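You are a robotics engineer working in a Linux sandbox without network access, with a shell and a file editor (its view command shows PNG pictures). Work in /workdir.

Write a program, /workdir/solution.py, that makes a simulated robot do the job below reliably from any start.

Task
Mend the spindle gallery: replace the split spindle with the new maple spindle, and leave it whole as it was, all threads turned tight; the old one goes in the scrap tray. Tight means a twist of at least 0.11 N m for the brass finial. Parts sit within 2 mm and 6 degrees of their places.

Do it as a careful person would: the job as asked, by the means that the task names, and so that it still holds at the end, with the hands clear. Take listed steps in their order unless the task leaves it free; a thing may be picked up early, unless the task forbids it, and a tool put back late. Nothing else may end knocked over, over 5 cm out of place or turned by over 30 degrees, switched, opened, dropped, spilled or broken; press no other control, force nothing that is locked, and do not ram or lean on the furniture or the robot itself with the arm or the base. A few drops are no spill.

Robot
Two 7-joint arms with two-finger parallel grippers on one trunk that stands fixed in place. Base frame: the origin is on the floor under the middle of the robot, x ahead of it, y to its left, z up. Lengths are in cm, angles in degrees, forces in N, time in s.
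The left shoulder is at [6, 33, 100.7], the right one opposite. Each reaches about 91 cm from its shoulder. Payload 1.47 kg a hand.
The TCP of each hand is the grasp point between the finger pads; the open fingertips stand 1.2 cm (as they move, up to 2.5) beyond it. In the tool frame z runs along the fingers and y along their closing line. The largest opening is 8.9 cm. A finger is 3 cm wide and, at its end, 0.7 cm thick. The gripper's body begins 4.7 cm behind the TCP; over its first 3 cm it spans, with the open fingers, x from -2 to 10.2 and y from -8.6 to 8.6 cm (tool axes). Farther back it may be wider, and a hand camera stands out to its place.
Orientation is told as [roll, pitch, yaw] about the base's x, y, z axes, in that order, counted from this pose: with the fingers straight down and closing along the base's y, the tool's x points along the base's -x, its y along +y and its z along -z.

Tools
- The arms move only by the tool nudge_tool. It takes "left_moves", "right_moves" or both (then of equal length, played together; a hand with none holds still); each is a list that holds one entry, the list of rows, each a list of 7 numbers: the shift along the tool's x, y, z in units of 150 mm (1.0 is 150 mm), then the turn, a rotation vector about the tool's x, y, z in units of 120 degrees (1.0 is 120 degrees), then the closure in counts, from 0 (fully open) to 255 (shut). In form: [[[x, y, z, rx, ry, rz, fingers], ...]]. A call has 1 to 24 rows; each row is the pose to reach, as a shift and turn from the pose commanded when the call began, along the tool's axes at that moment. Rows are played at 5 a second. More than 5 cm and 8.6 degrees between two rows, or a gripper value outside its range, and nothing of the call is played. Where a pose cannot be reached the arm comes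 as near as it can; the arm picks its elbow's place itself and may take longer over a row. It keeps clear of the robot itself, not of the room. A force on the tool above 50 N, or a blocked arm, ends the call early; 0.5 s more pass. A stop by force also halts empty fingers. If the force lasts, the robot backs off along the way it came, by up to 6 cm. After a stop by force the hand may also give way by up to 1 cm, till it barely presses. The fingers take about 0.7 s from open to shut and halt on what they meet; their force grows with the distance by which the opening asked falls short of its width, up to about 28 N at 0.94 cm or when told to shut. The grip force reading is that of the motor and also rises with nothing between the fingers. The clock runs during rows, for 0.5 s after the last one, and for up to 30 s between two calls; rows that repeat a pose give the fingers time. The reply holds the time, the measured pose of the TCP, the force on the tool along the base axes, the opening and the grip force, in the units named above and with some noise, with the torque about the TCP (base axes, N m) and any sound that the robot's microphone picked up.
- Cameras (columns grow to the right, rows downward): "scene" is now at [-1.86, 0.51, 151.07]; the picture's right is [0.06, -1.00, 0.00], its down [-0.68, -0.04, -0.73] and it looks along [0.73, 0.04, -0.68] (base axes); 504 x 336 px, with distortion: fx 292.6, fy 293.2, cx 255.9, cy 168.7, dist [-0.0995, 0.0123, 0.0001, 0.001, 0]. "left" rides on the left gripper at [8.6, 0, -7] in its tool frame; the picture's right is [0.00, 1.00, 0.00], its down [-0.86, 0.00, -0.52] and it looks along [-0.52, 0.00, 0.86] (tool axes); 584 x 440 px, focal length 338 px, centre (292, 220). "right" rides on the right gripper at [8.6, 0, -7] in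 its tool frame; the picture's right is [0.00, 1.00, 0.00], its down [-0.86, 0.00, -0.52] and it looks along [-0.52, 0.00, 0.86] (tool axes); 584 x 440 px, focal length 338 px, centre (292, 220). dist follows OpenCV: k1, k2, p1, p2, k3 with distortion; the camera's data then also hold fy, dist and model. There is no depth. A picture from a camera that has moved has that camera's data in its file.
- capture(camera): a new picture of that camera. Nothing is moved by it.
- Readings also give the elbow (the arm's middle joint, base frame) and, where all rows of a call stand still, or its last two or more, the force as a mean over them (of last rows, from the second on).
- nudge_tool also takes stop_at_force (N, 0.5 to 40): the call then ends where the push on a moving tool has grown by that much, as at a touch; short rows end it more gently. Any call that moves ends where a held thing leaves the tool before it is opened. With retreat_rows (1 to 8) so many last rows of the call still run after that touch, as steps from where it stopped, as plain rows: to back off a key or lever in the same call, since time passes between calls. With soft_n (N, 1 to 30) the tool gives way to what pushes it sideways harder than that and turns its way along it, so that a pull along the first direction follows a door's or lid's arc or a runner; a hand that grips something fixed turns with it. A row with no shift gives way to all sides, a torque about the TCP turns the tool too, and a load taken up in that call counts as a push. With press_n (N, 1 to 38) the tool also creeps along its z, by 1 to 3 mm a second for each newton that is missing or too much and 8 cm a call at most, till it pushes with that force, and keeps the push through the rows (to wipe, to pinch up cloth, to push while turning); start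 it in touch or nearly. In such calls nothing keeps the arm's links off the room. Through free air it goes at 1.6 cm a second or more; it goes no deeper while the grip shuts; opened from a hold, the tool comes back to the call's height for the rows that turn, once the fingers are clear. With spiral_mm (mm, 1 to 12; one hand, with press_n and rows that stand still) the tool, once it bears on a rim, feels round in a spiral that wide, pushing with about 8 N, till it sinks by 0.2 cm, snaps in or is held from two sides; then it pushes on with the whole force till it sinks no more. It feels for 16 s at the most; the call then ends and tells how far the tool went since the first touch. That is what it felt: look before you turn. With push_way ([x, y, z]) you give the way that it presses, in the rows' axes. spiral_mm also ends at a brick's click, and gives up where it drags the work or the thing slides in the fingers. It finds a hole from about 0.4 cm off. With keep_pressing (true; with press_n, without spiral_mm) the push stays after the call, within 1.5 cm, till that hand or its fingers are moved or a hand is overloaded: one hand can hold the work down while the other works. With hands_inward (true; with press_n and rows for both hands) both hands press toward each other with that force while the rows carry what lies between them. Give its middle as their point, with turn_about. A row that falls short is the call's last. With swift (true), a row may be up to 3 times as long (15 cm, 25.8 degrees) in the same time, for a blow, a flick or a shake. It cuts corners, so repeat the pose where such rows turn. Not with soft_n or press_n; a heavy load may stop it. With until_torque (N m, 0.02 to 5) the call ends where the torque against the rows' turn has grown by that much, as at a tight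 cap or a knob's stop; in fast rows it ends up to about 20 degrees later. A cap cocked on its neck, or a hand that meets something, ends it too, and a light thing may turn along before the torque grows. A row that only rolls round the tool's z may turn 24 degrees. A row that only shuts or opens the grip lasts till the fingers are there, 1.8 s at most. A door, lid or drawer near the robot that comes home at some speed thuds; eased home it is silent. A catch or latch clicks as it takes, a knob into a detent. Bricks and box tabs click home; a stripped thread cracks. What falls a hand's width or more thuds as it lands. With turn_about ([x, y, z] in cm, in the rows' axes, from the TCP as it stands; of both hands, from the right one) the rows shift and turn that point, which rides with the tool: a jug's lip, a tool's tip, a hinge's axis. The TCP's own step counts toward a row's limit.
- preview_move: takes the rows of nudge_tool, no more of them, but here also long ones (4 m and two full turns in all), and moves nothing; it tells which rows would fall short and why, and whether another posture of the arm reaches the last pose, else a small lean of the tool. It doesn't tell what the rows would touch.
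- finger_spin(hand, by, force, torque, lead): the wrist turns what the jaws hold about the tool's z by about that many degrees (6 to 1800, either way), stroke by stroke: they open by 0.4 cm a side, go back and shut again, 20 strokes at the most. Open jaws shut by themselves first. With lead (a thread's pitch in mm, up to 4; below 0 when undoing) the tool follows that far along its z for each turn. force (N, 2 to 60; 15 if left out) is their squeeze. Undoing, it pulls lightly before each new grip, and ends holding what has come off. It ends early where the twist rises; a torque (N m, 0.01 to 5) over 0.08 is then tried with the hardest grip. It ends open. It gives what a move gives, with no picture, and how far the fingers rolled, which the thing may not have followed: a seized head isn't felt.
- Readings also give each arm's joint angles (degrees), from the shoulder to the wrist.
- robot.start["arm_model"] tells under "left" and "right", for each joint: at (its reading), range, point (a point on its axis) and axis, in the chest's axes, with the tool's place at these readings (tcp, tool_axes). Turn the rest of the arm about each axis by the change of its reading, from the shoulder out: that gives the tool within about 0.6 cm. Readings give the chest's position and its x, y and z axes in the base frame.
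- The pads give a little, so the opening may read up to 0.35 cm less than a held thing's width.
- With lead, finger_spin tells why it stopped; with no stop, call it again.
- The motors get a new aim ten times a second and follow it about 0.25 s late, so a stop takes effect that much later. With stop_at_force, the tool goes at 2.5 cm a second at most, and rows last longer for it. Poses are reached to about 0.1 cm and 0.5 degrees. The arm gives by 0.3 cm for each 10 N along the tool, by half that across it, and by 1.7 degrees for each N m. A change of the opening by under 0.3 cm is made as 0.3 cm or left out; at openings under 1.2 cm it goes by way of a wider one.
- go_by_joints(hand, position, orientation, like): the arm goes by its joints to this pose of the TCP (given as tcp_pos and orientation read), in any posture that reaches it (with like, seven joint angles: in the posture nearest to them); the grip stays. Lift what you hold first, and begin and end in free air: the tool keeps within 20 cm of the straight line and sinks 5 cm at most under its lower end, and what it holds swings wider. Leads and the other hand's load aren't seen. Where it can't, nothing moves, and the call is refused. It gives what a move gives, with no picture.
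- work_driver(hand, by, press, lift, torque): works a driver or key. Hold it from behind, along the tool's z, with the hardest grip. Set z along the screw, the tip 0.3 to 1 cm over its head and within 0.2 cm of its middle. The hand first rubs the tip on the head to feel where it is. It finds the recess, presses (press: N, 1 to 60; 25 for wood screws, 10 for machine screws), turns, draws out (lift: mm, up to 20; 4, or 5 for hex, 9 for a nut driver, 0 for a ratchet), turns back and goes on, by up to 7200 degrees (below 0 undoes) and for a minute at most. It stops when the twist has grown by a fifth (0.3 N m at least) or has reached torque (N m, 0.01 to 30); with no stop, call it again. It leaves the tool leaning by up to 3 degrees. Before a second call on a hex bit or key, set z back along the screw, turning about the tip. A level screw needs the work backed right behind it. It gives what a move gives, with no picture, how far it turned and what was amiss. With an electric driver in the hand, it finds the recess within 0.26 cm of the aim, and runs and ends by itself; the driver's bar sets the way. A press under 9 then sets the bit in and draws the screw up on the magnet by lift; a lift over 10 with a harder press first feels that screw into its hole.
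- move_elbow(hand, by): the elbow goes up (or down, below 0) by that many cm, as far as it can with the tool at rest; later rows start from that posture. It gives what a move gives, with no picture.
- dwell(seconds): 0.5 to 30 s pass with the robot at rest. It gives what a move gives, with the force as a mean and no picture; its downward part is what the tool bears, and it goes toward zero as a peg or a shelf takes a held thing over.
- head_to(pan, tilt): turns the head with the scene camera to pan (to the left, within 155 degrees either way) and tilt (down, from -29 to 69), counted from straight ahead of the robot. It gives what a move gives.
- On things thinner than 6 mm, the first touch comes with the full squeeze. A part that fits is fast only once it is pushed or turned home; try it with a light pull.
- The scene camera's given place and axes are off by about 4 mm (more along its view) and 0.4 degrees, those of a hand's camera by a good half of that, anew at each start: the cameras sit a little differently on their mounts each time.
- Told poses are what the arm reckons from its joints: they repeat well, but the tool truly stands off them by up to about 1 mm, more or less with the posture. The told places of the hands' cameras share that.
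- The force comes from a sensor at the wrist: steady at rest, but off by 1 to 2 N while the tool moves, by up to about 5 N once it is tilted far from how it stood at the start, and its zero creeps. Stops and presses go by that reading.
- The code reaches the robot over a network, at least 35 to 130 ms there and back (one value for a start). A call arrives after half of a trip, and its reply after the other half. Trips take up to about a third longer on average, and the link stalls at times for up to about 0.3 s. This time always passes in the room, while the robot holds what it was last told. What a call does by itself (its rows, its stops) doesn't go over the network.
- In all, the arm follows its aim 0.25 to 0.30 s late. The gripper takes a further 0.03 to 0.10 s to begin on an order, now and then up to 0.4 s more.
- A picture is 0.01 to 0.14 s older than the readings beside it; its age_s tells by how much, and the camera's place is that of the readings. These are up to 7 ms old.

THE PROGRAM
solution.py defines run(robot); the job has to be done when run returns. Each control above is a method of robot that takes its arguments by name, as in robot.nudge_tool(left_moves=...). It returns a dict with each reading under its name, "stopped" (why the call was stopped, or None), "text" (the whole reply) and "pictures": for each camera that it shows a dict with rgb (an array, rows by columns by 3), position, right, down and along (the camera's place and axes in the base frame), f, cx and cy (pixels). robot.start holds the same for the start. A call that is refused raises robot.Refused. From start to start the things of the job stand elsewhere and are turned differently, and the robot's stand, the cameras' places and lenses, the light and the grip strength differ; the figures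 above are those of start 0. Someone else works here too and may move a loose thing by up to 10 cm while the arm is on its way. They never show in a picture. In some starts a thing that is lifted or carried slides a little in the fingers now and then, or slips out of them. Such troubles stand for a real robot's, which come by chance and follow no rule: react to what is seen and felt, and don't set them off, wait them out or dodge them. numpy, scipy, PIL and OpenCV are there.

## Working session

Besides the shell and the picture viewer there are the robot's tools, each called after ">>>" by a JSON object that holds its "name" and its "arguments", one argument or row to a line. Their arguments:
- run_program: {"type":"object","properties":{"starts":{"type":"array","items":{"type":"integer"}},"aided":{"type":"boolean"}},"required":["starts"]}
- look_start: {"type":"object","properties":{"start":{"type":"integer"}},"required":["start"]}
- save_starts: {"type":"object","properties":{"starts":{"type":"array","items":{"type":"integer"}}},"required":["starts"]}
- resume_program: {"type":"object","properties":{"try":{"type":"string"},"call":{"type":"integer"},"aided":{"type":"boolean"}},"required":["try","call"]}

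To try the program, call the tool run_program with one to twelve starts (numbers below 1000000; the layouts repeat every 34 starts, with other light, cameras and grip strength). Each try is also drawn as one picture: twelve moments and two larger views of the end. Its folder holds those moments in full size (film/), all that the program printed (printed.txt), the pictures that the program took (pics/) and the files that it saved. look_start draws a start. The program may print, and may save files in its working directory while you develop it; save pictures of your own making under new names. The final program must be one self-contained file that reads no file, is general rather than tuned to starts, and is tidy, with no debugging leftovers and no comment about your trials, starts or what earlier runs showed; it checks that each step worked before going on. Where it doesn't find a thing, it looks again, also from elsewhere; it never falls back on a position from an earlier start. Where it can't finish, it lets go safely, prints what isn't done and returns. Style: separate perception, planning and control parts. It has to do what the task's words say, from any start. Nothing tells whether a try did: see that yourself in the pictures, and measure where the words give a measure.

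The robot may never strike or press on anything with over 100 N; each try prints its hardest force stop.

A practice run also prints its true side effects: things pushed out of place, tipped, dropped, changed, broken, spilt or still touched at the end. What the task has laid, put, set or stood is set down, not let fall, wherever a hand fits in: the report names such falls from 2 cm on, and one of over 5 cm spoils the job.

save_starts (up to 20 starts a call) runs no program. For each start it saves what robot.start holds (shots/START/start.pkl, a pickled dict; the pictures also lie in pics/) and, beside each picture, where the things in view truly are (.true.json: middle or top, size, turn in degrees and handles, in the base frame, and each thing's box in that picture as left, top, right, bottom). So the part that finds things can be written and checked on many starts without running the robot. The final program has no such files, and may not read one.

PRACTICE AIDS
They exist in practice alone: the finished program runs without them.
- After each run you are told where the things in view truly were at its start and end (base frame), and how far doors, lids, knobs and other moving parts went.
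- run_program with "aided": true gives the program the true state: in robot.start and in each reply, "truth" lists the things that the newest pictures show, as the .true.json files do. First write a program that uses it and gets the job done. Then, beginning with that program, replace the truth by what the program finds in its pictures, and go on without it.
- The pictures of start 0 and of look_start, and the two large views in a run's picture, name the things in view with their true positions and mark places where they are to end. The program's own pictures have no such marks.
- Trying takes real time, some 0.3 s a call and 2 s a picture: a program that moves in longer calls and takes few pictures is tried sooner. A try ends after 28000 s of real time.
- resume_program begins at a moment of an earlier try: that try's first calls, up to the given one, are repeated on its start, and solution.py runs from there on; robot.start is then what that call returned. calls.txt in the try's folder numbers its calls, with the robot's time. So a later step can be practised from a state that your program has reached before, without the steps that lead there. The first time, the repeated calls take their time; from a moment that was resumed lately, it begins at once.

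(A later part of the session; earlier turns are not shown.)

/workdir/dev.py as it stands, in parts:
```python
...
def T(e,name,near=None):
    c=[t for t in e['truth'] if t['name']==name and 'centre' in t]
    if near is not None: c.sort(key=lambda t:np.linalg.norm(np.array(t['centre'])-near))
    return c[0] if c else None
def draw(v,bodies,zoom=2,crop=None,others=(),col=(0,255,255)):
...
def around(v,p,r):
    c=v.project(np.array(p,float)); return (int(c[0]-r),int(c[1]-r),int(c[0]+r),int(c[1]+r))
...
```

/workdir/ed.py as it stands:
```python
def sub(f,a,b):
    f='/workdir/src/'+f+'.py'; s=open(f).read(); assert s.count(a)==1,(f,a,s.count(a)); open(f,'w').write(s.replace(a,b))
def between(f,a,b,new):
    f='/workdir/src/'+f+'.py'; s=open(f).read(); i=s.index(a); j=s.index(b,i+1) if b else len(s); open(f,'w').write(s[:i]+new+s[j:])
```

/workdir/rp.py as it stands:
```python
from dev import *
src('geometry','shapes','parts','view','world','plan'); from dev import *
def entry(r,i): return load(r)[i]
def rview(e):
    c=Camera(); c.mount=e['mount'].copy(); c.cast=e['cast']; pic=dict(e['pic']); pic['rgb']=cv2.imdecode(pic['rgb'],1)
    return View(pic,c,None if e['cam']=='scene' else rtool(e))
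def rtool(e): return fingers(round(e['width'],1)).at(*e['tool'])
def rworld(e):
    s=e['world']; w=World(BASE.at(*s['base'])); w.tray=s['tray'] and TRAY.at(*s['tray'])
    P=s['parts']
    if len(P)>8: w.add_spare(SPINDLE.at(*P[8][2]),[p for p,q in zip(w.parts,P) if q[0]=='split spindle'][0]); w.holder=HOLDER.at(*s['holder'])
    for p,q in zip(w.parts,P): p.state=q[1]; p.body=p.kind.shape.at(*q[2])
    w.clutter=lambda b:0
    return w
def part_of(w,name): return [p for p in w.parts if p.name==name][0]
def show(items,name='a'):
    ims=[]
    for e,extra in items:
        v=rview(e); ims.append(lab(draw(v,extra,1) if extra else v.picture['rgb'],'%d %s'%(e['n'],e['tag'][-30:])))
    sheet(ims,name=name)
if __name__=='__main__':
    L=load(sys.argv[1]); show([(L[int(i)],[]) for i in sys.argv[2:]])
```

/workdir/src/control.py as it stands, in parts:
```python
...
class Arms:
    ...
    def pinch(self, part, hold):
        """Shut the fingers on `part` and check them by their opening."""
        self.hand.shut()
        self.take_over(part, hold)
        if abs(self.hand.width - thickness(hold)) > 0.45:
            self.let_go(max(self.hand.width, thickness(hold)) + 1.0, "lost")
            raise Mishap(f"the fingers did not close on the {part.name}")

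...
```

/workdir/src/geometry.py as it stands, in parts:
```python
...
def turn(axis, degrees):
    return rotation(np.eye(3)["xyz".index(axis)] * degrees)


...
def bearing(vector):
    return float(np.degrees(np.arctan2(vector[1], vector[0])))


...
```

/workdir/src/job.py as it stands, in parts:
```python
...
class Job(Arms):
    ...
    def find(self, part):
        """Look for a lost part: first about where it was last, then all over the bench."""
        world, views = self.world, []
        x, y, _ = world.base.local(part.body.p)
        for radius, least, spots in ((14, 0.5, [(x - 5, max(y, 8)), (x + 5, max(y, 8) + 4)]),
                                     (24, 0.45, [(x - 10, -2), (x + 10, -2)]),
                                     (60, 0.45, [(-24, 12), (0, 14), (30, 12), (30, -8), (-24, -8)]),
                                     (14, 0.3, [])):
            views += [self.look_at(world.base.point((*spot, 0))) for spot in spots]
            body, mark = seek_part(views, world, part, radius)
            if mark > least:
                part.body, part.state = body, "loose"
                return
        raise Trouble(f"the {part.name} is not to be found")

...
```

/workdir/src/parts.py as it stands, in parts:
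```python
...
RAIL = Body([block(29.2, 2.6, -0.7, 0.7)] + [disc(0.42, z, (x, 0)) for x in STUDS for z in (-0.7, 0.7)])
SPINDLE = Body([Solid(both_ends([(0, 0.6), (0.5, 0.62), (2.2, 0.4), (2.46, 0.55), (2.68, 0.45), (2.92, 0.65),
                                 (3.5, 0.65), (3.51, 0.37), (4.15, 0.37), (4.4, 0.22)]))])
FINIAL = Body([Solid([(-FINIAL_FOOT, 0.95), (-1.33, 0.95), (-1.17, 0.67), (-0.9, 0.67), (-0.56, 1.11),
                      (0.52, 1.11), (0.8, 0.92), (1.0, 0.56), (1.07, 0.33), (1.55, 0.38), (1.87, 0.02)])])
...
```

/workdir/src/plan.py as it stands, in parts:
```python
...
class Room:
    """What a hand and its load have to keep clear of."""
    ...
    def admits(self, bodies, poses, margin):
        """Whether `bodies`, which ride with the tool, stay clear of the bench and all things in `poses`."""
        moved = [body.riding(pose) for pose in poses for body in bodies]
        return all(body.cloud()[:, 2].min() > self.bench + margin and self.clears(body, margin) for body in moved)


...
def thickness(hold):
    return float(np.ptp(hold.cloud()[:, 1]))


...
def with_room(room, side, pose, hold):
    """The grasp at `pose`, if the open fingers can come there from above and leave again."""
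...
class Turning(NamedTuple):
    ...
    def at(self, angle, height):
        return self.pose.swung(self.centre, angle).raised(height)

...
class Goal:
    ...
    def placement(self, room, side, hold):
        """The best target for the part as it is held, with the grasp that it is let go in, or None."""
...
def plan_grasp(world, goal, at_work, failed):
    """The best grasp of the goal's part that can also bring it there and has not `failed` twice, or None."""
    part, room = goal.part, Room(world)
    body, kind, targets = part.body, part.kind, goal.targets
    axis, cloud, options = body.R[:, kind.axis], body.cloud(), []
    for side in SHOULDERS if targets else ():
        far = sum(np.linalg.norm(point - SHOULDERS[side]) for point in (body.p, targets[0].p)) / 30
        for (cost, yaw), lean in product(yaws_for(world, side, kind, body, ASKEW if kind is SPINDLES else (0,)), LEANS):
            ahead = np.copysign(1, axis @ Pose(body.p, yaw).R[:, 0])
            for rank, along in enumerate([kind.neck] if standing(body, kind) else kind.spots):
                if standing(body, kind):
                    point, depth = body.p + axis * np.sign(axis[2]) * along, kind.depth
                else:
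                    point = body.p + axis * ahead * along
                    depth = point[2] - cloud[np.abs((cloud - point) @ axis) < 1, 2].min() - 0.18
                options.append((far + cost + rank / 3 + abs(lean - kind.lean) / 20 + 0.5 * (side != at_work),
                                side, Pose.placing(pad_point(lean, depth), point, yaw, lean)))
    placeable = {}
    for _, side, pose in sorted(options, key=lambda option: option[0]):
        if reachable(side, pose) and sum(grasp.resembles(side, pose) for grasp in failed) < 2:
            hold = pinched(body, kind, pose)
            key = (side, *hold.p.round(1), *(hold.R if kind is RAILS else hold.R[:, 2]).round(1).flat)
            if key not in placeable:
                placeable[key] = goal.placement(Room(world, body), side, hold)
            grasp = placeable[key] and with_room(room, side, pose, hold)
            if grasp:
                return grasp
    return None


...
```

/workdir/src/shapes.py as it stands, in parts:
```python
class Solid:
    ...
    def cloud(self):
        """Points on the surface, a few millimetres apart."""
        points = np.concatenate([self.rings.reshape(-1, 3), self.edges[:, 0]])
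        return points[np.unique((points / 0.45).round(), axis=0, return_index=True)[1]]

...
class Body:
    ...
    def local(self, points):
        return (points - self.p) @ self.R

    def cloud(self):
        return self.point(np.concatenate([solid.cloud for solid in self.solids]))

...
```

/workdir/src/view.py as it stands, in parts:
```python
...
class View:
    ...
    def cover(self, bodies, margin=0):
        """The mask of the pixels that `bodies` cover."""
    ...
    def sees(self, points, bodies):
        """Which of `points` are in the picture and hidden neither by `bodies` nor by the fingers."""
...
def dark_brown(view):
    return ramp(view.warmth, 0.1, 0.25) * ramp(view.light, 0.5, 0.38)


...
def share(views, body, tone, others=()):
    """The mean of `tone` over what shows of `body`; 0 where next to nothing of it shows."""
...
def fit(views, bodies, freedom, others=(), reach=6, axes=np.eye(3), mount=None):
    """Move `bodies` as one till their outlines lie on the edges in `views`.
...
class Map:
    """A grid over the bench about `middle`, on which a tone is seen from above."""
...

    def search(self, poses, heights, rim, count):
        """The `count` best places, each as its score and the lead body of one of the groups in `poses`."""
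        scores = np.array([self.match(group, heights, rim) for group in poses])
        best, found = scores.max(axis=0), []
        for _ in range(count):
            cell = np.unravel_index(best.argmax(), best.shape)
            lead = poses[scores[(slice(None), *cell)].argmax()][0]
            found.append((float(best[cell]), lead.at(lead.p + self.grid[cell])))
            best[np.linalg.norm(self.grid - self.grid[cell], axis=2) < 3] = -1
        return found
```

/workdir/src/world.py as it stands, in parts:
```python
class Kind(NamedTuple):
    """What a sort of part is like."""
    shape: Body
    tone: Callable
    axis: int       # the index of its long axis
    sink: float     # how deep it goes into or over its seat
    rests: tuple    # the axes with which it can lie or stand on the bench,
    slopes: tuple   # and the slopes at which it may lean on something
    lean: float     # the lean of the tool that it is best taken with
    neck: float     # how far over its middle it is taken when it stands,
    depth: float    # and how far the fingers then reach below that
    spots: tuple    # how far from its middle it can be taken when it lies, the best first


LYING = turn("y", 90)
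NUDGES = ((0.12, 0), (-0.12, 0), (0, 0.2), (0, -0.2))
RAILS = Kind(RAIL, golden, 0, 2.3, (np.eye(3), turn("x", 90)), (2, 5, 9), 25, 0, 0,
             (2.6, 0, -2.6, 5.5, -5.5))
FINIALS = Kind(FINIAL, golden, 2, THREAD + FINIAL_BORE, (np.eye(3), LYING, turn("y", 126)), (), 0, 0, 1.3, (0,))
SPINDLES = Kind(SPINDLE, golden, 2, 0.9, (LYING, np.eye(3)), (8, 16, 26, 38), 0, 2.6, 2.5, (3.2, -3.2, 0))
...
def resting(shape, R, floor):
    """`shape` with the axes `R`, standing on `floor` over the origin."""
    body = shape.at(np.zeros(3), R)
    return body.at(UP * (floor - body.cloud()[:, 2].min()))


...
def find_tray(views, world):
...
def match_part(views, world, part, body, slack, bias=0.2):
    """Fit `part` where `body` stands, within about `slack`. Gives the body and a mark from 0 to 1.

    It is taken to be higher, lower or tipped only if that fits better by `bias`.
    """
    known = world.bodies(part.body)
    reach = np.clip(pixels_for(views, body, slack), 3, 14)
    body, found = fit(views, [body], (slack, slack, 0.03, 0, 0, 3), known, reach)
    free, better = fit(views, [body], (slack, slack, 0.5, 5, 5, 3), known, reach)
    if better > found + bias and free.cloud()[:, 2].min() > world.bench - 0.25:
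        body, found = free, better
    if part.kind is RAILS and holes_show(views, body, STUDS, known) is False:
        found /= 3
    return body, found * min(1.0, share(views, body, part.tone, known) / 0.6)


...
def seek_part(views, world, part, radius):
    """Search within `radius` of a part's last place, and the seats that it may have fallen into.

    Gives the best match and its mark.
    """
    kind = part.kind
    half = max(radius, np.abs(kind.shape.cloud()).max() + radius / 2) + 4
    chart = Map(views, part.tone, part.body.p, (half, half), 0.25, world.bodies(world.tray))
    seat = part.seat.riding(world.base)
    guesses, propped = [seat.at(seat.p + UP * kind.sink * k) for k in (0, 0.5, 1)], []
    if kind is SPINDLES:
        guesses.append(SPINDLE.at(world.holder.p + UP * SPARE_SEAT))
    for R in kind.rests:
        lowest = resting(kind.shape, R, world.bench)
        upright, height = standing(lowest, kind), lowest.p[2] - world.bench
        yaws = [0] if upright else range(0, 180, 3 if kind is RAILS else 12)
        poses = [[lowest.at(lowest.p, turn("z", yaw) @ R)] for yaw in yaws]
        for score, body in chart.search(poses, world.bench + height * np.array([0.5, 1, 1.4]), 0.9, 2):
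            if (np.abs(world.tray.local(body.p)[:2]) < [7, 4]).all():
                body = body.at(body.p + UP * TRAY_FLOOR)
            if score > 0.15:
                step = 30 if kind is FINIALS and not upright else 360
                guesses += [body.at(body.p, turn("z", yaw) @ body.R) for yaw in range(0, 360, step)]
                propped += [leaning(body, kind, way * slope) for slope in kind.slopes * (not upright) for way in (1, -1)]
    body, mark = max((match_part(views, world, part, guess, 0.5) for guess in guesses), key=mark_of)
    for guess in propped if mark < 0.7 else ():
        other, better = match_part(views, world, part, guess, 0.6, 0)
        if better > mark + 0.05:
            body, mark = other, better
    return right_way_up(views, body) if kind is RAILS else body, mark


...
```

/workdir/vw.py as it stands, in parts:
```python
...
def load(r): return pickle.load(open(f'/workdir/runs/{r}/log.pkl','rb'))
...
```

>>> {"name": "run_program", "arguments": {
  "starts": [123,135,136,137,138,139,140,141],
  "aided": true
}}

```text
start 123: the program ran to its end; ended at 1425 s after 1000 calls; force stops 0; side effects: none; picture: runs/035_start123/film.png
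truly, at the start (base frame, cm): maple spindle middle [70.0, 24.5, 86.1], turned -90.0 degrees; new maple spindle middle [67.0, 39.5, 85.1], turned -90.0 degrees; maple spindle middle [70.0, 16.0, 86.1], turned -90.0 degrees; maple spindle middle [70.0, 11.7, 86.1], turned -90.0 degrees; maple spindle middle [70.0, 7.5, 86.1], turned -90.0 degrees; gallery rail middle [70.0, 16.0, 90.3], turned -90.0 degrees; brass finial middle [70.0, 28.8, 92.7], turned -90.0 degrees; brass finial middle [70.0, 3.2, 92.7], turned -90.0 degrees; split spindle middle [70.0, 20.2, 86.1], turned -90.0 degrees; scrap tray top [67.0, -8.5, 80.4], turned -90.0 degrees
truly, at the end (base frame, cm): maple spindle middle [70.0, 24.4, 86.1], turned -90.0 degrees; new maple spindle middle [70.0, 20.1, 86.1], turned 45.0 degrees; maple spindle middle [70.0, 15.9, 86.1], turned -90.0 degrees; maple spindle middle [70.0, 11.6, 86.1], turned -90.0 degrees; maple spindle middle [70.0, 7.4, 86.1], turned -90.0 degrees; gallery rail middle [70.0, 15.8, 90.3], turned -90.0 degrees; brass finial middle [70.0, 28.7, 92.7], turned -106.0 degrees; brass finial middle [70.0, 3.1, 92.7], turned -44.0 degrees; split spindle middle [66.0, -8.4, 81.1], turned 91.0 degrees; scrap tray top [67.0, -9.5, 80.4], turned -91.0 degrees
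With the split spindle: dropped. Trying again.
With the split spindle: dropped. Trying again.
With the new spindle: dropped. Trying again.
The gallery is mended, its finials are tight and the split spindle lies in the tray.

start 135: the program ran to its end; ended at 1280 s after 925 calls; force stops 0; side effects: scrap tray was dropped, not set down; rail split was dropped, not set down; picture: runs/035_start135/film.png
truly, at the start (base frame, cm): maple spindle middle [65.0, 14.5, 86.1], turned -90.0 degrees; new maple spindle middle [62.0, 29.5, 85.1], turned -90.0 degrees; maple spindle middle [65.0, 6.0, 86.1], turned -90.0 degrees; maple spindle middle [65.0, 1.8, 86.1], turned -90.0 degrees; maple spindle middle [65.0, -2.5, 86.1], turned -90.0 degrees; gallery rail middle [65.0, 6.0, 90.3], turned -90.0 degrees; brass finial middle [65.0, 18.8, 92.7], turned -90.0 degrees; brass finial middle [65.0, -6.8, 92.7], turned -90.0 degrees; split spindle middle [65.0, 10.3, 86.1], turned -90.0 degrees; scrap tray top [62.0, -18.5, 80.4], turned -90.0 degrees; gallery base middle [65.0, 6.0, 86.3], turned -90.0 degrees; scrap tray middle [62.0, -18.5, 81.2], turned -90.0 degrees
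truly, at the end (base frame, cm): maple spindle middle [65.1, 14.6, 86.1], turned -90.0 degrees; new maple spindle middle [65.1, 10.3, 86.1], turned -118.0 degrees; maple spindle middle [65.0, 6.1, 86.1], turned -90.0 degrees; maple spindle middle [65.1, 1.8, 86.1], turned -90.0 degrees; maple spindle middle [65.1, -2.4, 86.1], turned -90.0 degrees; gallery rail middle [65.0, 6.0, 90.3], turned -90.0 degrees; brass finial middle [65.1, 18.8, 92.7], turned -120.0 degrees; brass finial middle [65.0, -6.8, 92.7], turned 157.0 degrees; split spindle middle [62.2, -18.5, 81.2], turned -89.0 degrees; scrap tray top [61.6, -14.9, 81.1], turned -89.0 degrees
With the split spindle: dropped. Trying again.
With the split spindle: dropped. Trying again.
With the split spindle: stopped in row 1 (right hand): the held thing left the tool. Trying again.
With the new spindle: dropped. Trying again.
With the right finial: stopped in row 2 (right hand): the force on the tool changed by as much as was asked. Trying again.
With the right finial: stopped in row 2 (right hand): the force on the tool changed by as much as was asked. Trying again.
The gallery is mended, its finials are tight and the split spindle lies in the tray.

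start 136: the program ran to its end; ended at 1454 s after 995 calls; force stops 0; side effects: none; picture: runs/035_start136/film.png
truly, at the start (base frame, cm): maple spindle middle [70.0, 19.5, 86.1], turned -90.0 degrees; new maple spindle middle [67.0, 34.5, 85.1], turned -90.0 degrees; maple spindle middle [70.0, 11.0, 86.1], turned -90.0 degrees; maple spindle middle [70.0, 6.7, 86.1], turned -90.0 degrees; maple spindle middle [70.0, 2.5, 86.1], turned -90.0 degrees; gallery rail middle [70.0, 11.0, 90.3], turned -90.0 degrees; brass finial middle [70.0, 23.8, 92.7], turned -90.0 degrees; brass finial middle [70.0, -1.8, 92.7], turned -90.0 degrees; split spindle middle [70.0, 15.2, 86.1], turned -90.0 degrees; scrap tray top [67.0, -13.5, 80.4], turned -90.0 degrees; scrap tray middle [67.0, -13.5, 81.2], turned -90.0 degrees
truly, at the end (base frame, cm): maple spindle middle [70.1, 19.5, 86.1], turned -91.0 degrees; new maple spindle middle [70.0, 15.3, 86.1], turned -90.0 degrees; maple spindle middle [70.0, 11.0, 86.1], turned -90.0 degrees; maple spindle middle [70.0, 6.8, 86.1], turned -90.0 degrees; maple spindle middle [70.0, 2.6, 86.1], turned -89.0 degrees; gallery rail middle [70.0, 11.0, 90.3], turned -90.0 degrees; brass finial middle [70.1, 23.8, 92.7], turned 122.0 degrees; brass finial middle [69.9, -1.8, 92.7], turned -119.0 degrees; split spindle middle [65.9, -12.2, 81.0], turned -93.0 degrees; scrap tray top [67.0, -12.6, 80.4], turned -90.0 degrees
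With the split spindle: stopped in row 9 (left hand): the held thing left the tool. Trying again.
With the rail: stopped in row 24 (left hand): the held thing left the tool. Trying again.
The gallery is mended, its finials are tight and the split spindle lies in the tray.

start 137: the program ran to its end; ended at 1266 s after 912 calls; force stops 0; side effects: none; picture: runs/035_start137/film.png
truly, at the start (base frame, cm): maple spindle middle [65.0, 4.5, 86.1], turned -90.0 degrees; new maple spindle middle [62.0, 19.5, 85.1], turned -90.0 degrees; maple spindle middle [65.0, -4.0, 86.1], turned -90.0 degrees; maple spindle middle [65.0, -8.3, 86.1], turned -90.0 degrees; maple spindle middle [65.0, -12.5, 86.1], turned -90.0 degrees; gallery rail middle [65.0, -4.0, 90.3], turned -90.0 degrees; brass finial middle [65.0, 8.8, 92.7], turned -90.0 degrees; brass finial middle [65.0, -16.8, 92.7], turned -90.0 degrees; split spindle middle [65.0, 0.2, 86.1], turned -90.0 degrees; scrap tray top [62.0, -28.5, 80.4], turned -90.0 degrees; scrap tray middle [62.0, -28.5, 81.2], turned -90.0 degrees; gallery base middle [65.0, -4.0, 86.3], turned -90.0 degrees
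truly, at the end (base frame, cm): maple spindle middle [65.0, 4.4, 86.1], turned -90.0 degrees; new maple spindle middle [65.0, 0.2, 86.1], turned -91.0 degrees; maple spindle middle [65.0, -4.1, 86.1], turned -90.0 degrees; maple spindle middle [64.9, -8.3, 86.1], turned -90.0 degrees; maple spindle middle [64.9, -12.6, 86.1], turned -90.0 degrees; gallery rail middle [64.9, -4.1, 90.3], turned -90.0 degrees; brass finial middle [65.1, 8.7, 92.7], turned -104.0 degrees; brass finial middle [64.9, -16.9, 92.7], turned -120.0 degrees; split spindle middle [62.0, -28.0, 81.1], turned 88.0 degrees; scrap tray top [62.0, -28.5, 80.4], turned -90.0 degrees; scrap tray middle [62.0, -28.5, 81.2], turned -90.0 degrees; lid middle [80.5, -30.5, 99.3], turned -110.0 degrees; end rail middle [60.5, 78.5, 87.4], turned 90.0 degrees
With the left finial: stopped in row 5 (left hand): the held thing left the tool. Trying again.
With the left finial: the left finial is not where it was. Trying again.
With the left finial: the left finial is not where it was. Trying again.
With the left finial: the left finial is not where it was. Trying again.
With the left finial: the left finial is not where it was. Trying again.
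With the left finial: the left finial is not where it was. Trying again.
The gallery is mended, its finials are tight and the split spindle lies in the tray.

start 138: the program ran to its end; ended at 1272 s after 912 calls; force stops 0; side effects: none; picture: runs/035_start138/film.png
truly, at the start (base frame, cm): maple spindle middle [55.0, 19.5, 86.1], turned -90.0 degrees; new maple spindle middle [52.0, 34.5, 85.1], turned -90.0 degrees; maple spindle middle [55.0, 11.0, 86.1], turned -90.0 degrees; maple spindle middle [55.0, 6.7, 86.1], turned -90.0 degrees; maple spindle middle [55.0, 2.5, 86.1], turned -90.0 degrees; gallery rail middle [55.0, 11.0, 90.3], turned -90.0 degrees; brass finial middle [55.0, 23.8, 92.7], turned -90.0 degrees; brass finial middle [55.0, -1.8, 92.7], turned -90.0 degrees; split spindle middle [55.0, 15.2, 86.1], turned -90.0 degrees; scrap tray top [52.0, -13.5, 80.4], turned -90.0 degrees; scrap tray middle [52.0, -13.5, 81.2], turned -90.0 degrees; lid middle [70.5, -15.5, 99.3], turned -110.0 degrees; honey dye bottle middle [70.5, -15.5, 89.9], turned -110.0 degrees; gallery base middle [55.0, 11.0, 86.3], turned -90.0 degrees; raw test board middle [68.5, 2.5, 80.7], turned -88.0 degrees
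truly, at the end (base frame, cm): maple spindle middle [54.9, 19.6, 86.1], turned -90.0 degrees; new maple spindle middle [55.0, 15.3, 86.1], turned -16.0 degrees; maple spindle middle [54.9, 11.1, 86.1], turned -90.0 degrees; maple spindle middle [54.9, 6.8, 86.1], turned -90.0 degrees; maple spindle middle [54.9, 2.6, 86.1], turned -90.0 degrees; gallery rail middle [54.9, 11.1, 90.3], turned -90.0 degrees; brass finial middle [54.9, 23.9, 92.7], turned -118.0 degrees; brass finial middle [54.9, -1.7, 92.7], turned 107.0 degrees; split spindle middle [52.4, -13.7, 81.1], turned -92.0 degrees; scrap tray top [52.0, -13.5, 80.4], turned -90.0 degrees; lid middle [70.5, -15.5, 99.3], turned -110.0 degrees; scrap tray middle [52.0, -13.5, 81.2], turned -90.0 degrees; dyed maple slat middle [71.0, 65.5, 82.8], turned -90.0 degrees
With the new spindle: dropped. Trying again.
With the new spindle: the fingers did not close on the new spindle. Trying again.
With the new spindle: stopped in row 2 (left hand): the held thing left the tool. Trying again.
With the new spindle: dropped. Trying again.
The gallery is mended, its finials are tight and the split spindle lies in the tray.

start 139: the program ran to its end; ended at 1162 s after 817 calls; force stops 0; side effects: none; picture: runs/035_start139/film.png
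truly, at the start (base frame, cm): maple spindle middle [65.0, 9.5, 86.1], turned -90.0 degrees; new maple spindle middle [62.0, 24.5, 85.1], turned -90.0 degrees; maple spindle middle [65.0, 1.0, 86.1], turned -90.0 degrees; maple spindle middle [65.0, -3.3, 86.1], turned -90.0 degrees; maple spindle middle [65.0, -7.5, 86.1], turned -90.0 degrees; gallery rail middle [65.0, 1.0, 90.3], turned -90.0 degrees; brass finial middle [65.0, 13.8, 92.7], turned -90.0 degrees; brass finial middle [65.0, -11.8, 92.7], turned -90.0 degrees; split spindle middle [65.0, 5.2, 86.1], turned -90.0 degrees; scrap tray top [62.0, -23.5, 80.4], turned -90.0 degrees
truly, at the end (base frame, cm): maple spindle middle [65.1, 9.6, 86.1], turned -90.0 degrees; new maple spindle middle [65.1, 5.3, 86.1], turned 35.0 degrees; maple spindle middle [65.0, 1.1, 86.1], turned -90.0 degrees; maple spindle middle [65.0, -3.2, 86.1], turned -90.0 degrees; maple spindle middle [64.9, -7.4, 86.1], turned -91.0 degrees; gallery rail middle [65.0, 1.1, 90.3], turned -91.0 degrees; brass finial middle [65.1, 13.9, 92.7], turned -114.0 degrees; brass finial middle [64.9, -11.7, 92.7], turned -139.0 degrees; split spindle middle [62.4, -23.4, 81.1], turned -90.0 degrees; scrap tray top [62.0, -23.5, 80.4], turned -90.0 degrees; scrap tray middle [62.0, -23.5, 81.2], turned -90.0 degrees; lid middle [80.5, -25.5, 99.3], turned -110.0 degrees
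With the new spindle: dropped. Trying again.
With the new spindle: dropped. Trying again.
With the left finial: the left finial is not where it was. Trying again.
The gallery is mended, its finials are tight and the split spindle lies in the tray.

start 140: the program ran to its end; ended at 1235 s after 902 calls; force stops 0; side effects: none; picture: runs/035_start140/film.png
truly, at the start (base frame, cm): maple spindle middle [65.0, 19.5, 86.1], turned -90.0 degrees; new maple spindle middle [62.0, 34.5, 85.1], turned -90.0 degrees; maple spindle middle [65.0, 11.0, 86.1], turned -90.0 degrees; maple spindle middle [65.0, 6.8, 86.1], turned -90.0 degrees; maple spindle middle [65.0, 2.5, 86.1], turned -90.0 degrees; gallery rail middle [65.0, 11.0, 90.3], turned -90.0 degrees; brass finial middle [65.0, 23.8, 92.7], turned -90.0 degrees; brass finial middle [65.0, -1.8, 92.7], turned -90.0 degrees; split spindle middle [65.0, 15.3, 86.1], turned -90.0 degrees; scrap tray top [62.0, -13.5, 80.4], turned -90.0 degrees; scrap tray middle [62.0, -13.5, 81.2], turned -90.0 degrees
truly, at the end (base frame, cm): maple spindle middle [65.0, 19.6, 86.1], turned -90.0 degrees; new maple spindle middle [65.0, 15.3, 86.1], turned -90.0 degrees; maple spindle middle [65.0, 11.0, 86.1], turned -91.0 degrees; maple spindle middle [65.0, 6.8, 86.1], turned -90.0 degrees; maple spindle middle [65.0, 2.6, 86.1], turned -90.0 degrees; gallery rail middle [64.9, 11.1, 90.3], turned -90.0 degrees; brass finial middle [65.1, 23.9, 92.7], turned 119.0 degrees; brass finial middle [65.0, -1.7, 92.7], turned 36.0 degrees; split spindle middle [61.7, -12.7, 81.0], turned 92.0 degrees; scrap tray top [62.0, -12.5, 80.4], turned -89.0 degrees
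With the split spindle: dropped. Trying again.
With the split spindle: dropped. Trying again.
The gallery is mended, its finials are tight and the split spindle lies in the tray.

start 141: the program ran to its end; ended at 1314 s after 882 calls; force stops 0; side effects: none; picture: runs/035_start141/film.png
truly, at the start (base frame, cm): maple spindle middle [70.0, 24.5, 86.1], turned -90.0 degrees; new maple spindle middle [67.0, 39.5, 85.1], turned -90.0 degrees; maple spindle middle [70.0, 16.0, 86.1], turned -90.0 degrees; maple spindle middle [70.0, 11.8, 86.1], turned -90.0 degrees; maple spindle middle [70.0, 7.5, 86.1], turned -90.0 degrees; gallery rail middle [70.0, 16.0, 90.3], turned -90.0 degrees; brass finial middle [70.0, 28.8, 92.7], turned -90.0 degrees; brass finial middle [70.0, 3.2, 92.7], turned -90.0 degrees; split spindle middle [70.0, 20.3, 86.1], turned -90.0 degrees; scrap tray top [67.0, -8.5, 80.4], turned -90.0 degrees; scrap tray middle [67.0, -8.5, 81.2], turned -90.0 degrees
truly, at the end (base frame, cm): maple spindle middle [69.9, 24.6, 86.1], turned -90.0 degrees; new maple spindle middle [69.9, 20.4, 86.1], turned -89.0 degrees; maple spindle middle [69.9, 16.1, 86.1], turned -90.0 degrees; maple spindle middle [69.9, 11.9, 86.1], turned -90.0 degrees; maple spindle middle [69.9, 7.6, 86.1], turned -90.0 degrees; gallery rail middle [70.0, 16.2, 90.3], turned -90.0 degrees; brass finial middle [69.9, 28.9, 92.7], turned -107.0 degrees; brass finial middle [69.9, 3.3, 92.7], turned -17.0 degrees; split spindle middle [67.2, -8.8, 81.1], turned 90.0 degrees; scrap tray top [67.0, -8.5, 80.4], turned -90.0 degrees
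The gallery is mended, its finials are tight and the split spindle lies in the tray.
```

```bash
cd /workdir && g(){ grep -v "pic " runs/035_start$1/trace.txt | sed -n "/$2/,\$p" | grep -v "STOP\|thud" | cut -c5-140 | head -$3; echo; }; g 135 "BRING split" 44;  g 137 "MISHAP left" 12; g 138 "DROP" 13
```

```text
  368 BRING split spindle Tray seated
  368 grasp split spindle Tray ('left', '[64.82 10.13 88.7 ] y270 l0.0', np.float64(3.3))
  389   hold split spindle [-0.24 -0.05  0.19] err [-0.12 -0.18 -0.19] tilt 0/0
  389 set_down [ 62.37 -18.41  82.59] [ 60.   -18.47  84.13] y180 l61.8
  402 DROP split spindle [-23.24   4.     6.57]
  402 MISHAP split spindle dropped [ 58.53 -17.4   88.12] y181 l61.7 0.0
  403   let go [ 60.89 -17.29  86.56] lost
  414   seek split spindle 14 mark 0.45 [-9.65 -8.85  0.65] err [15.01 11.44 -1.27] tilt 90/76
  432   seek split spindle 24 mark 0.74 [-21.18   6.29   1.89] err [ 0.01 -0.1  -0.09] tilt 105/76
  432 grasp split spindle Tray ('right', '[ 61.8  -15.31  82.97] y178 l0.0', np.float64(3.3))
  449   match split spindle mark 0.83 moved [-0.1   0.03 -0.01] err [-0.09 -0.07 -0.1 ] tilt 105/76
  455   match split spindle mark 0.82 moved [-0.01 -0.   -0.  ] err [-0.1  -0.07 -0.1 ] tilt 105/76
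  467   hold split spindle None err [-0.15  0.19 -0.04] tilt 105/76
  467 set_down [ 61.7  -18.41  81.78] [ 63.8  -18.4   84.33] y180 l30.0
  473   hold split spindle [-0.06 -0.03  0.22] err [-0.11  0.23 -0.4 ] tilt 75/106
  480 DROP split spindle [-24.43   3.24  22.95]
  480 MISHAP split spindle dropped [ 63.81 -18.48 105.71] y180 l30.1 0.0
  481   let go [ 61.78 -18.44 102.87] lost
  489   seek split spindle 14 mark 0.81 [-30.    -2.59   0.65] err [ 0.13  0.02 -0.53] tilt 90/90
  489 grasp split spindle Tray ('right', '[ 64.44 -24.23  82.62] y185 l0.0', np.float64(5.8))
  502   match split spindle mark 0.66 moved [-0.32  0.02  0.01] err [-0.19  0.04 -0.52] tilt 90/90
  506   match split spindle mark 0.59 moved [-0.02  0.03 -0.  ] err [-0.21  0.06 -0.52] tilt 90/90
  511 MISHAP split spindle stopped in row 1 (right hand): the held thing left the tool [ 64.14 -24.16  83.06] y183 l-0.1 1.52
  516   hold split spindle [-0.   -0.14 -0.04] err [-0.16 -0.06 -0.19] tilt 91/90
  516 set_down [ 61.85 -18.41  80.97] [ 58.63 -18.57  82.94] y180 l0.7
  524   hold split spindle [ 0.09 -0.08 -0.07] err [-0.09  0.04 -0.14] tilt 88/91
  547   let go [ 61.89 -18.38  82.1 ] lost
  557   seek split spindle 14 mark 0.79 [-24.18   3.14   1.05] err [-0.02  0.01 -0.23] tilt 90/90
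  557 BRING new spindle Seat loose
  557 grasp new spindle Seat ('left', '[61.93 29.4  87.64] y270 l0.0', np.float64(3.3))
  569   match new spindle mark 0.70 moved [ 0.02  0.03 -0.  ] err [-0.06 -0.07 -0.08] tilt 0/0
  574   match new spindle mark 0.74 moved [-0.01  0.03 -0.01] err [-0.06 -0.04 -0.09] tilt 0/0
  581   hold new spindle [-0.06 -0.07  0.04] err [-0.04 -0.09 -0.03] tilt 0/0
  581 insert [64.94 10.18 86.08] [65.01 10.25 88.74] y270 l-0.0
  588   hold new spindle [0.07 0.01 0.  ] err [-0.15 -0.09 -0.08] tilt 0/0
  591 DROP new spindle [4.36 8.56 8.42]
  591 MISHAP new spindle dropped [56.42 10.17 91.03] y270 l0.0 0.0
  592   let go [56.37 10.27 88.4 ] lost
  605   seek new spindle 14 mark 0.84 [16.75 13.75  0.65] err [-0.01 -0.03 -0.07] tilt 90/90
  605 grasp new spindle Seat ('left', '[54.38 24.   83.09] y203 l-30.0', np.float64(3.3))
  619   match new spindle mark 0.77 moved [-0.11 -0.04 -0.  ] err [-0.12 -0.07 -0.07] tilt 90/90
  622   match new spindle mark 0.73 moved [0.05 0.08 0.  ] err [-0.07  0.01 -0.07] tilt 90/90
  631   hold new spindle [-0.04 -0.01  0.13] err [-0.26 -0.1  -0.09] tilt 90/90
  631 insert [64.94 10.18 86.08] [62.75  8.91 89.65] y210 l59.7

  285 MISHAP left finial stopped in row 5 (left hand): the held thing left the tool [58.21  8.8  96.07] y270 l-0.2 0.0
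  286   let go [58.11  8.62 94.97] lost
  298   seek left finial 14 mark 0.71 [15.46 19.4   1.6 ] err [-0.21  0.16  0.53] tilt 0/90
  298 grasp left finial Bench ('left', '[45.39 11.46 82.73] y270 l0.0', np.float64(4.2))
  318   match left finial mark 0.49 moved [-0.02  0.32 -0.  ] err [-0.23  0.48  0.52] tilt 0/90
  323   match left finial mark 0.32 moved [ 0.11 -0.15  0.  ] err [-0.12  0.33  0.53] tilt 0/90
  323 MISHAP left finial the left finial is not where it was [45.37 11.78 82.72] y270 l0.0 4.29
  336   seek left finial 14 mark 0.68 [15.48 19.48  1.6 ] err [-0.29  0.18  0.53] tilt 0/90
  336 grasp left finial Bench ('left', '[45.31 11.48 82.73] y270 l0.0', np.float64(4.2))
  354   match left finial mark 0.48 moved [ 0.06  0.3  -0.01] err [-0.23  0.48  0.52] tilt 0/90
  358   match left finial mark 0.31 moved [ 0.13 -0.16 -0.  ] err [-0.09  0.32  0.52] tilt 0/90
  358 MISHAP left finial the left finial is not where it was [45.37 11.78 82.72] y270 l0.0 4.26

  488 DROP new spindle [23.25  8.45  7.45]
  488 MISHAP new spindle dropped [46.43 34.51 90.04] y270 l0.0 0.0
  489   let go [46.39 34.55 87.46] lost
  502   seek new spindle 14 mark 0.88 [20.77  9.9   0.65] err [-0.05  0.15 -0.05] tilt 90/90
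  502 grasp new spindle Seat ('left', '[47.96 33.75 83.11] y209 l-30.0', np.float64(5.8))
  515   match new spindle mark 0.73 moved [ 0.05 -0.02 -0.01] err [-0.    0.13 -0.05] tilt 90/90
  520   match new spindle mark 0.61 moved [ 0.05  0.03 -0.01] err [ 0.05  0.16 -0.06] tilt 90/90
  525   let go [45.1  32.1  80.61] lost
  527 MISHAP new spindle the fingers did not close on the new spindle [48.05 33.77 86.1 ] y210 l-30.0 2.2
  540   seek new spindle 14 mark 0.87 [19.04  9.96  0.64] err [-0.12  0.13 -0.05] tilt 90/90
  540 grasp new spindle Seat ('left', '[48.32 30.72 83.11] y186 l-30.0', np.float64(3.3))
  554   match new spindle mark 0.74 moved [ 0.01 -0.   -0.  ] err [-0.11  0.13 -0.06] tilt 90/90
  558   match new spindle mark 0.72 moved [ 0.01 -0.01 -0.  ] err [-0.09  0.12 -0.06] tilt 90/90
```

```bash
cd /workdir && python3 - <<'E'
from rp import *
L=load('035_start137'); idx=[i for i,e in enumerate(L) if 'find' in e['tag']][:2]; ims=[]
w=rworld(L[idx[0]]); p=part_of(w,'left finial'); vs=[rview(L[i]) for i in idx]
print(T(L[idx[1]],'brass finial',np.array([45,11,81])))
b,m=seek_part(vs,w,p,14); print(b.p,m)
c=np.array(T(L[idx[1]],'brass finial',b.p)['centre'])
for R in FINIALS.rests:
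    res=[]
    for yaw in range(0,360,30):
        g=resting(FINIAL,turn('z',yaw)@R,w.bench); g=g.at(g.p+c*[1,1,0]); res.append(match_part(vs,w,p,g,0.5))
    print(np.array([r[1] for r in res]))
for v in vs+[rview(L[idx[1]+1]),rview(L[idx[1]+2])]: ims.append(draw(v,[b],250/(2*(r:=int(3*338/np.linalg.norm(v.eye-b.p)))),around(v,b.p,r))[:245,:245])
cv2.imwrite('pics/a.png',np.hstack(ims)[...,::-1])
E
```

```text
{'name': 'brass finial', 'centre': [45.6, 11.3, 81.1], 'size': [2.3, 2.3, 3.5], 'yaw': -131.0, 'tilt': 90, 'foot_top_z': [79.7, 82.5]}
[45.39 11.46 81.51] 0.7073180390725756
[0.5  0.71 0.7  0.5  0.71 0.7  0.5  0.71 0.7  0.5  0.71 0.7 ]
[0.48 0.4  0.37 0.52 0.55 0.49 0.48 0.47 0.45 0.46 0.5  0.52]
[0.58 0.42 0.42 0.47 0.52 0.44 0.48 0.42 0.45 0.46 0.6  0.61]
```

View /workdir/pics/a.png

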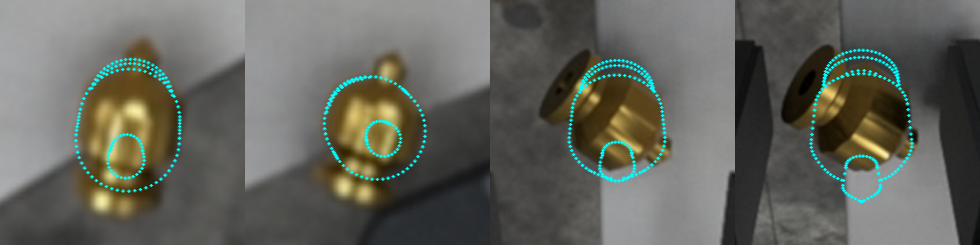

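```bash
cd /workdir && python3 - <<'E'
from rp import *
L=load('035_start137'); idx=[i for i,e in enumerate(L) if 'find' in e['tag']][:2]; ims=[]
w=rworld(L[idx[0]]); p=part_of(w,'left finial'); vs=[rview(L[i]) for i in idx+[idx[1]+1,idx[1]+2]]
c=np.array([45.6,11.3,0]); res=[]
for yaw in range(0,360,10):
    g=resting(FINIAL,turn('z',yaw)@LYING,w.bench); g=g.at(g.p+c); res.append(match_part(vs[2:],w,p,g,0.5))
b,m=max(res,key=mark_of); print(b.p,bearing(b.R[:,2]),m,match_part(vs[:2],w,p,b,0.3)[1],fit(vs[:2],[b],(.3,.3,.03,0,0,3),[],3)[1],share(vs[:2],b,golden))
for v in vs: ims.append(draw(v,[b],250/(2*(r:=int(2.6*338/np.linalg.norm(v.eye-b.p)))),around(v,b.p,r))[:245,:245])
cv2.imwrite('pics/a.png',np.hstack(ims)[...,::-1])
E
```

```text
[45.37 11.34 81.02] -41.92631541062845 0.6682584845239818 0.7852966588149244 0.7852966588149244 0.8062721537746365
```

View /workdir/pics/a.png

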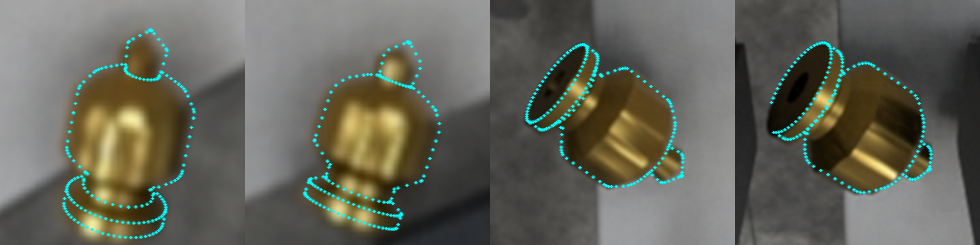

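```bash
cd /workdir && python3 - <<'E'
from ed import *
sub('world','''    body, found = fit(views, [body], (slack, slack, 0.03, 0, 0, 3), known, reach)
    free, better = fit(views, [body], (slack, slack, 0.5, 5, 5, 3), known, reach)
''','''    swing = np.degrees(slack / part.kind.length) + 1
    body, found = fit(views, [body], (slack, slack, 0.03, 0, 0, swing), known, reach)
    free, better = fit(views, [body], (slack, slack, 0.5, 5, 5, swing), known, reach)
''')
sub('world','''the best first

''','''the best first

    @property
    def length(self):
        """From its middle to its farthest end."""
        return np.abs(self.shape.cloud()).max()

''')
sub('world','np.abs(kind.shape.cloud()).max() + radius','kind.length + radius')
sub('world','step = 30 if kind is FINIALS','step = 20 if kind is FINIALS')
sub('world','''    body, mark = max((match_part(views, world, part, guess, 0.5) for guess in guesses), key=mark_of)
    for guess in propped if mark < 0.7 else ():
        other, better = match_part(views, world, part, guess, 0.6, 0)
        if better > mark + 0.05:
            body, mark = other, better
''','''
    def best_of(guesses, bias):
        matches = [match_part(views, world, part, guess, 0.5, bias) for guess in guesses]
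        return max(((body, mark * (1 - chart.spill(body))) for body, mark in matches), key=mark_of)

    body, mark = best_of(guesses, 0.2)
    if propped and mark < 0.7:
        other, better = best_of(propped, 0)
        if better > mark + 0.05:
            body, mark = other, better
''')
sub('view','''    def search(self''','''    def spill(self, body):
        """The mean of the tone just around `body`, where nothing known stands."""
        total, count = 0, 50
        for view, tone, shown in self.layers:
            rim = int(np.clip(0.2 * view.focal[0] / np.linalg.norm(view.eye - body.p), 2, 5))
            ring = (view.cover([body], 3 * rim) - view.cover([body], rim)) * shown
            total, count = total + (tone * ring).sum(), count + ring.sum()
        return total / count

    def search(self''')
sub('job','((14, 0.5, [','((14, 0.55, [')
sub('job','(24, 0.45, [','(24, 0.55, [')
sub('job','(60, 0.45, [','(60, 0.5, [')
sub('job','''            body, mark = seek_part(''','''            if any(view.sees(world.tray.cloud(), []).all() for view in views):
                world.tray = find_tray(views, world) or world.tray
            body, mark = seek_part(''')
sub('plan','''    part, room = goal.part, Room(world)
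''','''    part, room, others = goal.part, Room(world), Room(world, goal.part.body)
''')
sub('plan','''goal.placement(Room(world, body), side, hold)
            grasp = placeable[key] and with_room(room, side, pose, hold)
            if grasp:
''','''goal.placement(others, side, hold)
            grasp = placeable[key] and with_room(room, side, pose, hold)
            if grasp and others.admits(map(hand_shape, np.arange(thickness(hold), grasp.opening)), [pose], 0):
''')
sub('plan','for pose in poses for body in bodies]','for body in bodies for pose in poses]')
sub('control','if abs(self.hand.width - thickness(hold)) > 0.45:','if not -0.45 < self.hand.width - thickness(hold) < 0.15:')
E
grep -h "MISHAP.*did not close" runs/03[45]*/trace.txt | head; python3 - <<'E'
from rp import *
import glob
W={}
for d in glob.glob('runs/03[345]*'):
    for e in load(d[5:]):
        if e['load'] and e['width']>0.3: W.setdefault(e['load'].split()[-1],[]).append(e['width'])
for k,v in W.items(): print(k,np.percentile(v,[0,2,50,98,100]))
print([np.ptp(b.cloud()[:,1]) for b in (FINIAL,RAIL,SPINDLE)])
# replay all seeks
for d in sorted(glob.glob('runs/035*')+glob.glob('runs/034_start1[23][047]')):
    L=load(d[5:]); i=0
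    while i<len(L)-1:
        if 'find' in L[i]['tag'] and 'find' in L[i+1]['tag']:
            w=rworld(L[i]); p=[p for p in w.parts if p.state=='lost'][0]; t=time.time(); b,m=seek_part([rview(L[i]),rview(L[i+1])],w,p,14)
            tt=T(L[i+1],{'rail':'gallery rail','new spindle':'new maple spindle'}.get(p.name,'brass finial' if 'fin' in p.name else p.name),b.p)
            e=np.linalg.norm(b.p-tt['centre']) if tt else -1; tl=np.degrees(np.arccos(np.clip(b.R[2,2],-1,1)))
            if m<0.7 or e>0.4: print(d[5:],L[i]['n'],p.name,'%.2f err %.2f tilt %.0f/%s %.0fs'%(m,e,tl,tt and tt['tilt'],time.time()-t))
            while i<len(L) and 'find' in L[i]['tag']: i+=1
        i+=1
E
```

```text
 368  527 MISHAP new spindle the fingers did not close on the new spindle [48.05 33.77 86.1 ] y210 l-30.0 2.2
finial [2.19 2.19 2.21 2.29 2.29]
rail [1.41 1.41 2.6  2.61 2.61]
spindle [1.25 1.25 1.31 1.52 1.52]
[np.float64(2.22), np.float64(2.6), np.float64(1.2674062858363708)]
034_start127 316 split spindle 0.76 err 1.06 tilt 90/106 1s
034_start130 394 split spindle 0.40 err 20.19 tilt 90/0 3s
034_start130 409 split spindle 0.44 err 20.73 tilt 90/0 3s
034_start130 424 split spindle 0.43 err 20.74 tilt 90/0 4s
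034_start130 439 split spindle 0.45 err 20.72 tilt 90/0 3s
034_start130 454 split spindle 0.64 err 0.56 tilt 7/0 3s
035_start135 292 split spindle 0.42 err 18.97 tilt 90/76 4s
035_start135 343 split spindle 0.82 err 0.55 tilt 90/90 1s
035_start137 194 left finial 0.69 err 0.49 tilt 0/90 9s
035_start137 214 left finial 0.66 err 0.53 tilt 0/90 5s
035_start137 233 left finial 0.64 err 0.54 tilt 0/90 5s
035_start137 284 left finial 0.58 err 0.36 tilt 126/90 5s
```

```bash
cd /workdir && cat > t_seek.py <<'E'
from rp import *
import rp,dev
def dbg(r,n):
    L=load(r); i=[i for i,e in enumerate(L) if e['n']==n][0]; w=rworld(L[i]); p=[p for p in w.parts if p.state=='lost'][0]; vs=[rview(L[i]),rview(L[i+1])]
    out=[]; mp,se=dev.match_part,dev.Map.search
    def m(v,w,p,g,s,b=0.2):
        r=mp(v,w,p,g,s,b); out.append((r[1],g,r[0])); return r
    def s(self,*a):
        r=se(self,*a); dbg.chart=self; print(' search',[(round(x,2),w.base.local(b.p).round(1)) for x,b in r]); return r
    dev.match_part=m; dev.Map.search=s
    b,k=dev.seek_part(vs,w,p,14); dev.match_part=mp; dev.Map.search=se
    for k,g,b in sorted(out,key=lambda x:-x[0])[:5]: print('  %.2f spill %.2f'%(k,dbg.chart.spill(b)),w.base.local(g.p),w.base.local(b.p),'tilt %.0f yaw %.0f'%(np.degrees(np.arccos(np.clip(b.R[2,2],-1,1))),bearing(b.R[:,2])))
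    return vs,w,p
if __name__=='__main__':
    dbg('035_start137',194); vs,w,p=dbg('034_start130',394); c=np.array([52.2,2.8,84.4]); print(w.base.local(c))
    cv2.imwrite('pics/a.png',np.hstack([draw(v,[],2,around(v,c,60)) for v in vs]+[np.dstack([cv2.resize((255*dark_brown(v)).astype(np.uint8)[a[1]:a[3],a[0]:a[2]],(240,240))]*3) for v in vs for a in [around(v,c,60)]])[...,::-1])
E
python3 t_seek.py
```

```text
 search [(0.73, array([15.6, 19.4,  1.6])), (0.28, array([ 13.7, -10.3,   1.6]))]
 search [(0.71, array([15.9, 19.9,  1.1])), (0.3, array([ 13.7, -10.3,   1.1]))]
 search [(0.76, array([15.6, 19.7,  1.2])), (0.31, array([ 13.7, -10.3,   1.2]))]
  0.71 spill 0.03 [15.62 19.43  1.6 ] [15.47 19.4   1.6 ] tilt 0 yaw 0
  0.63 spill 0.00 [15.62 19.68  1.22] [15.5  19.5   1.22] tilt 126 yaw -40
  0.61 spill 0.00 [15.62 19.68  1.22] [15.48 19.42  1.22] tilt 126 yaw -21
  0.59 spill 0.00 [15.62 19.68  1.22] [15.53 19.46  1.22] tilt 126 yaw -68
  0.57 spill 0.02 [15.62 19.68  1.22] [15.43 19.37  1.22] tilt 126 yaw 15
 search [(0.85, array([  8.5, -11.1,   0.7])), (0.8, array([ 11.5, -10.6,   0.7]))]
 search [(0.29, array([ 4.7, -8.9,  4.4])), (0.21, array([ 9.7, -8.1,  4.4]))]
  0.45 spill 0.12 [  8.46 -11.09   0.65] [  8.57 -10.87   0.65] tilt 90 yaw 97
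  0.43 spill 0.08 [ 11.46 -10.58   1.09] [ 11.54 -10.51   1.09] tilt 82 yaw 95
  0.42 spill 0.05 [ 11.46 -10.58   0.65] [ 11.45 -10.54   0.65] tilt 90 yaw 95
  0.39 spill 0.31 [  8.46 -11.09   1.51] [  8.56 -11.08   1.51] tilt 74 yaw 95
  0.38 spill 0.25 [ 11.46 -10.58   1.59] [ 11.53 -10.77   1.53] tilt 108 yaw 97
[1.75 7.73 4.52]
```

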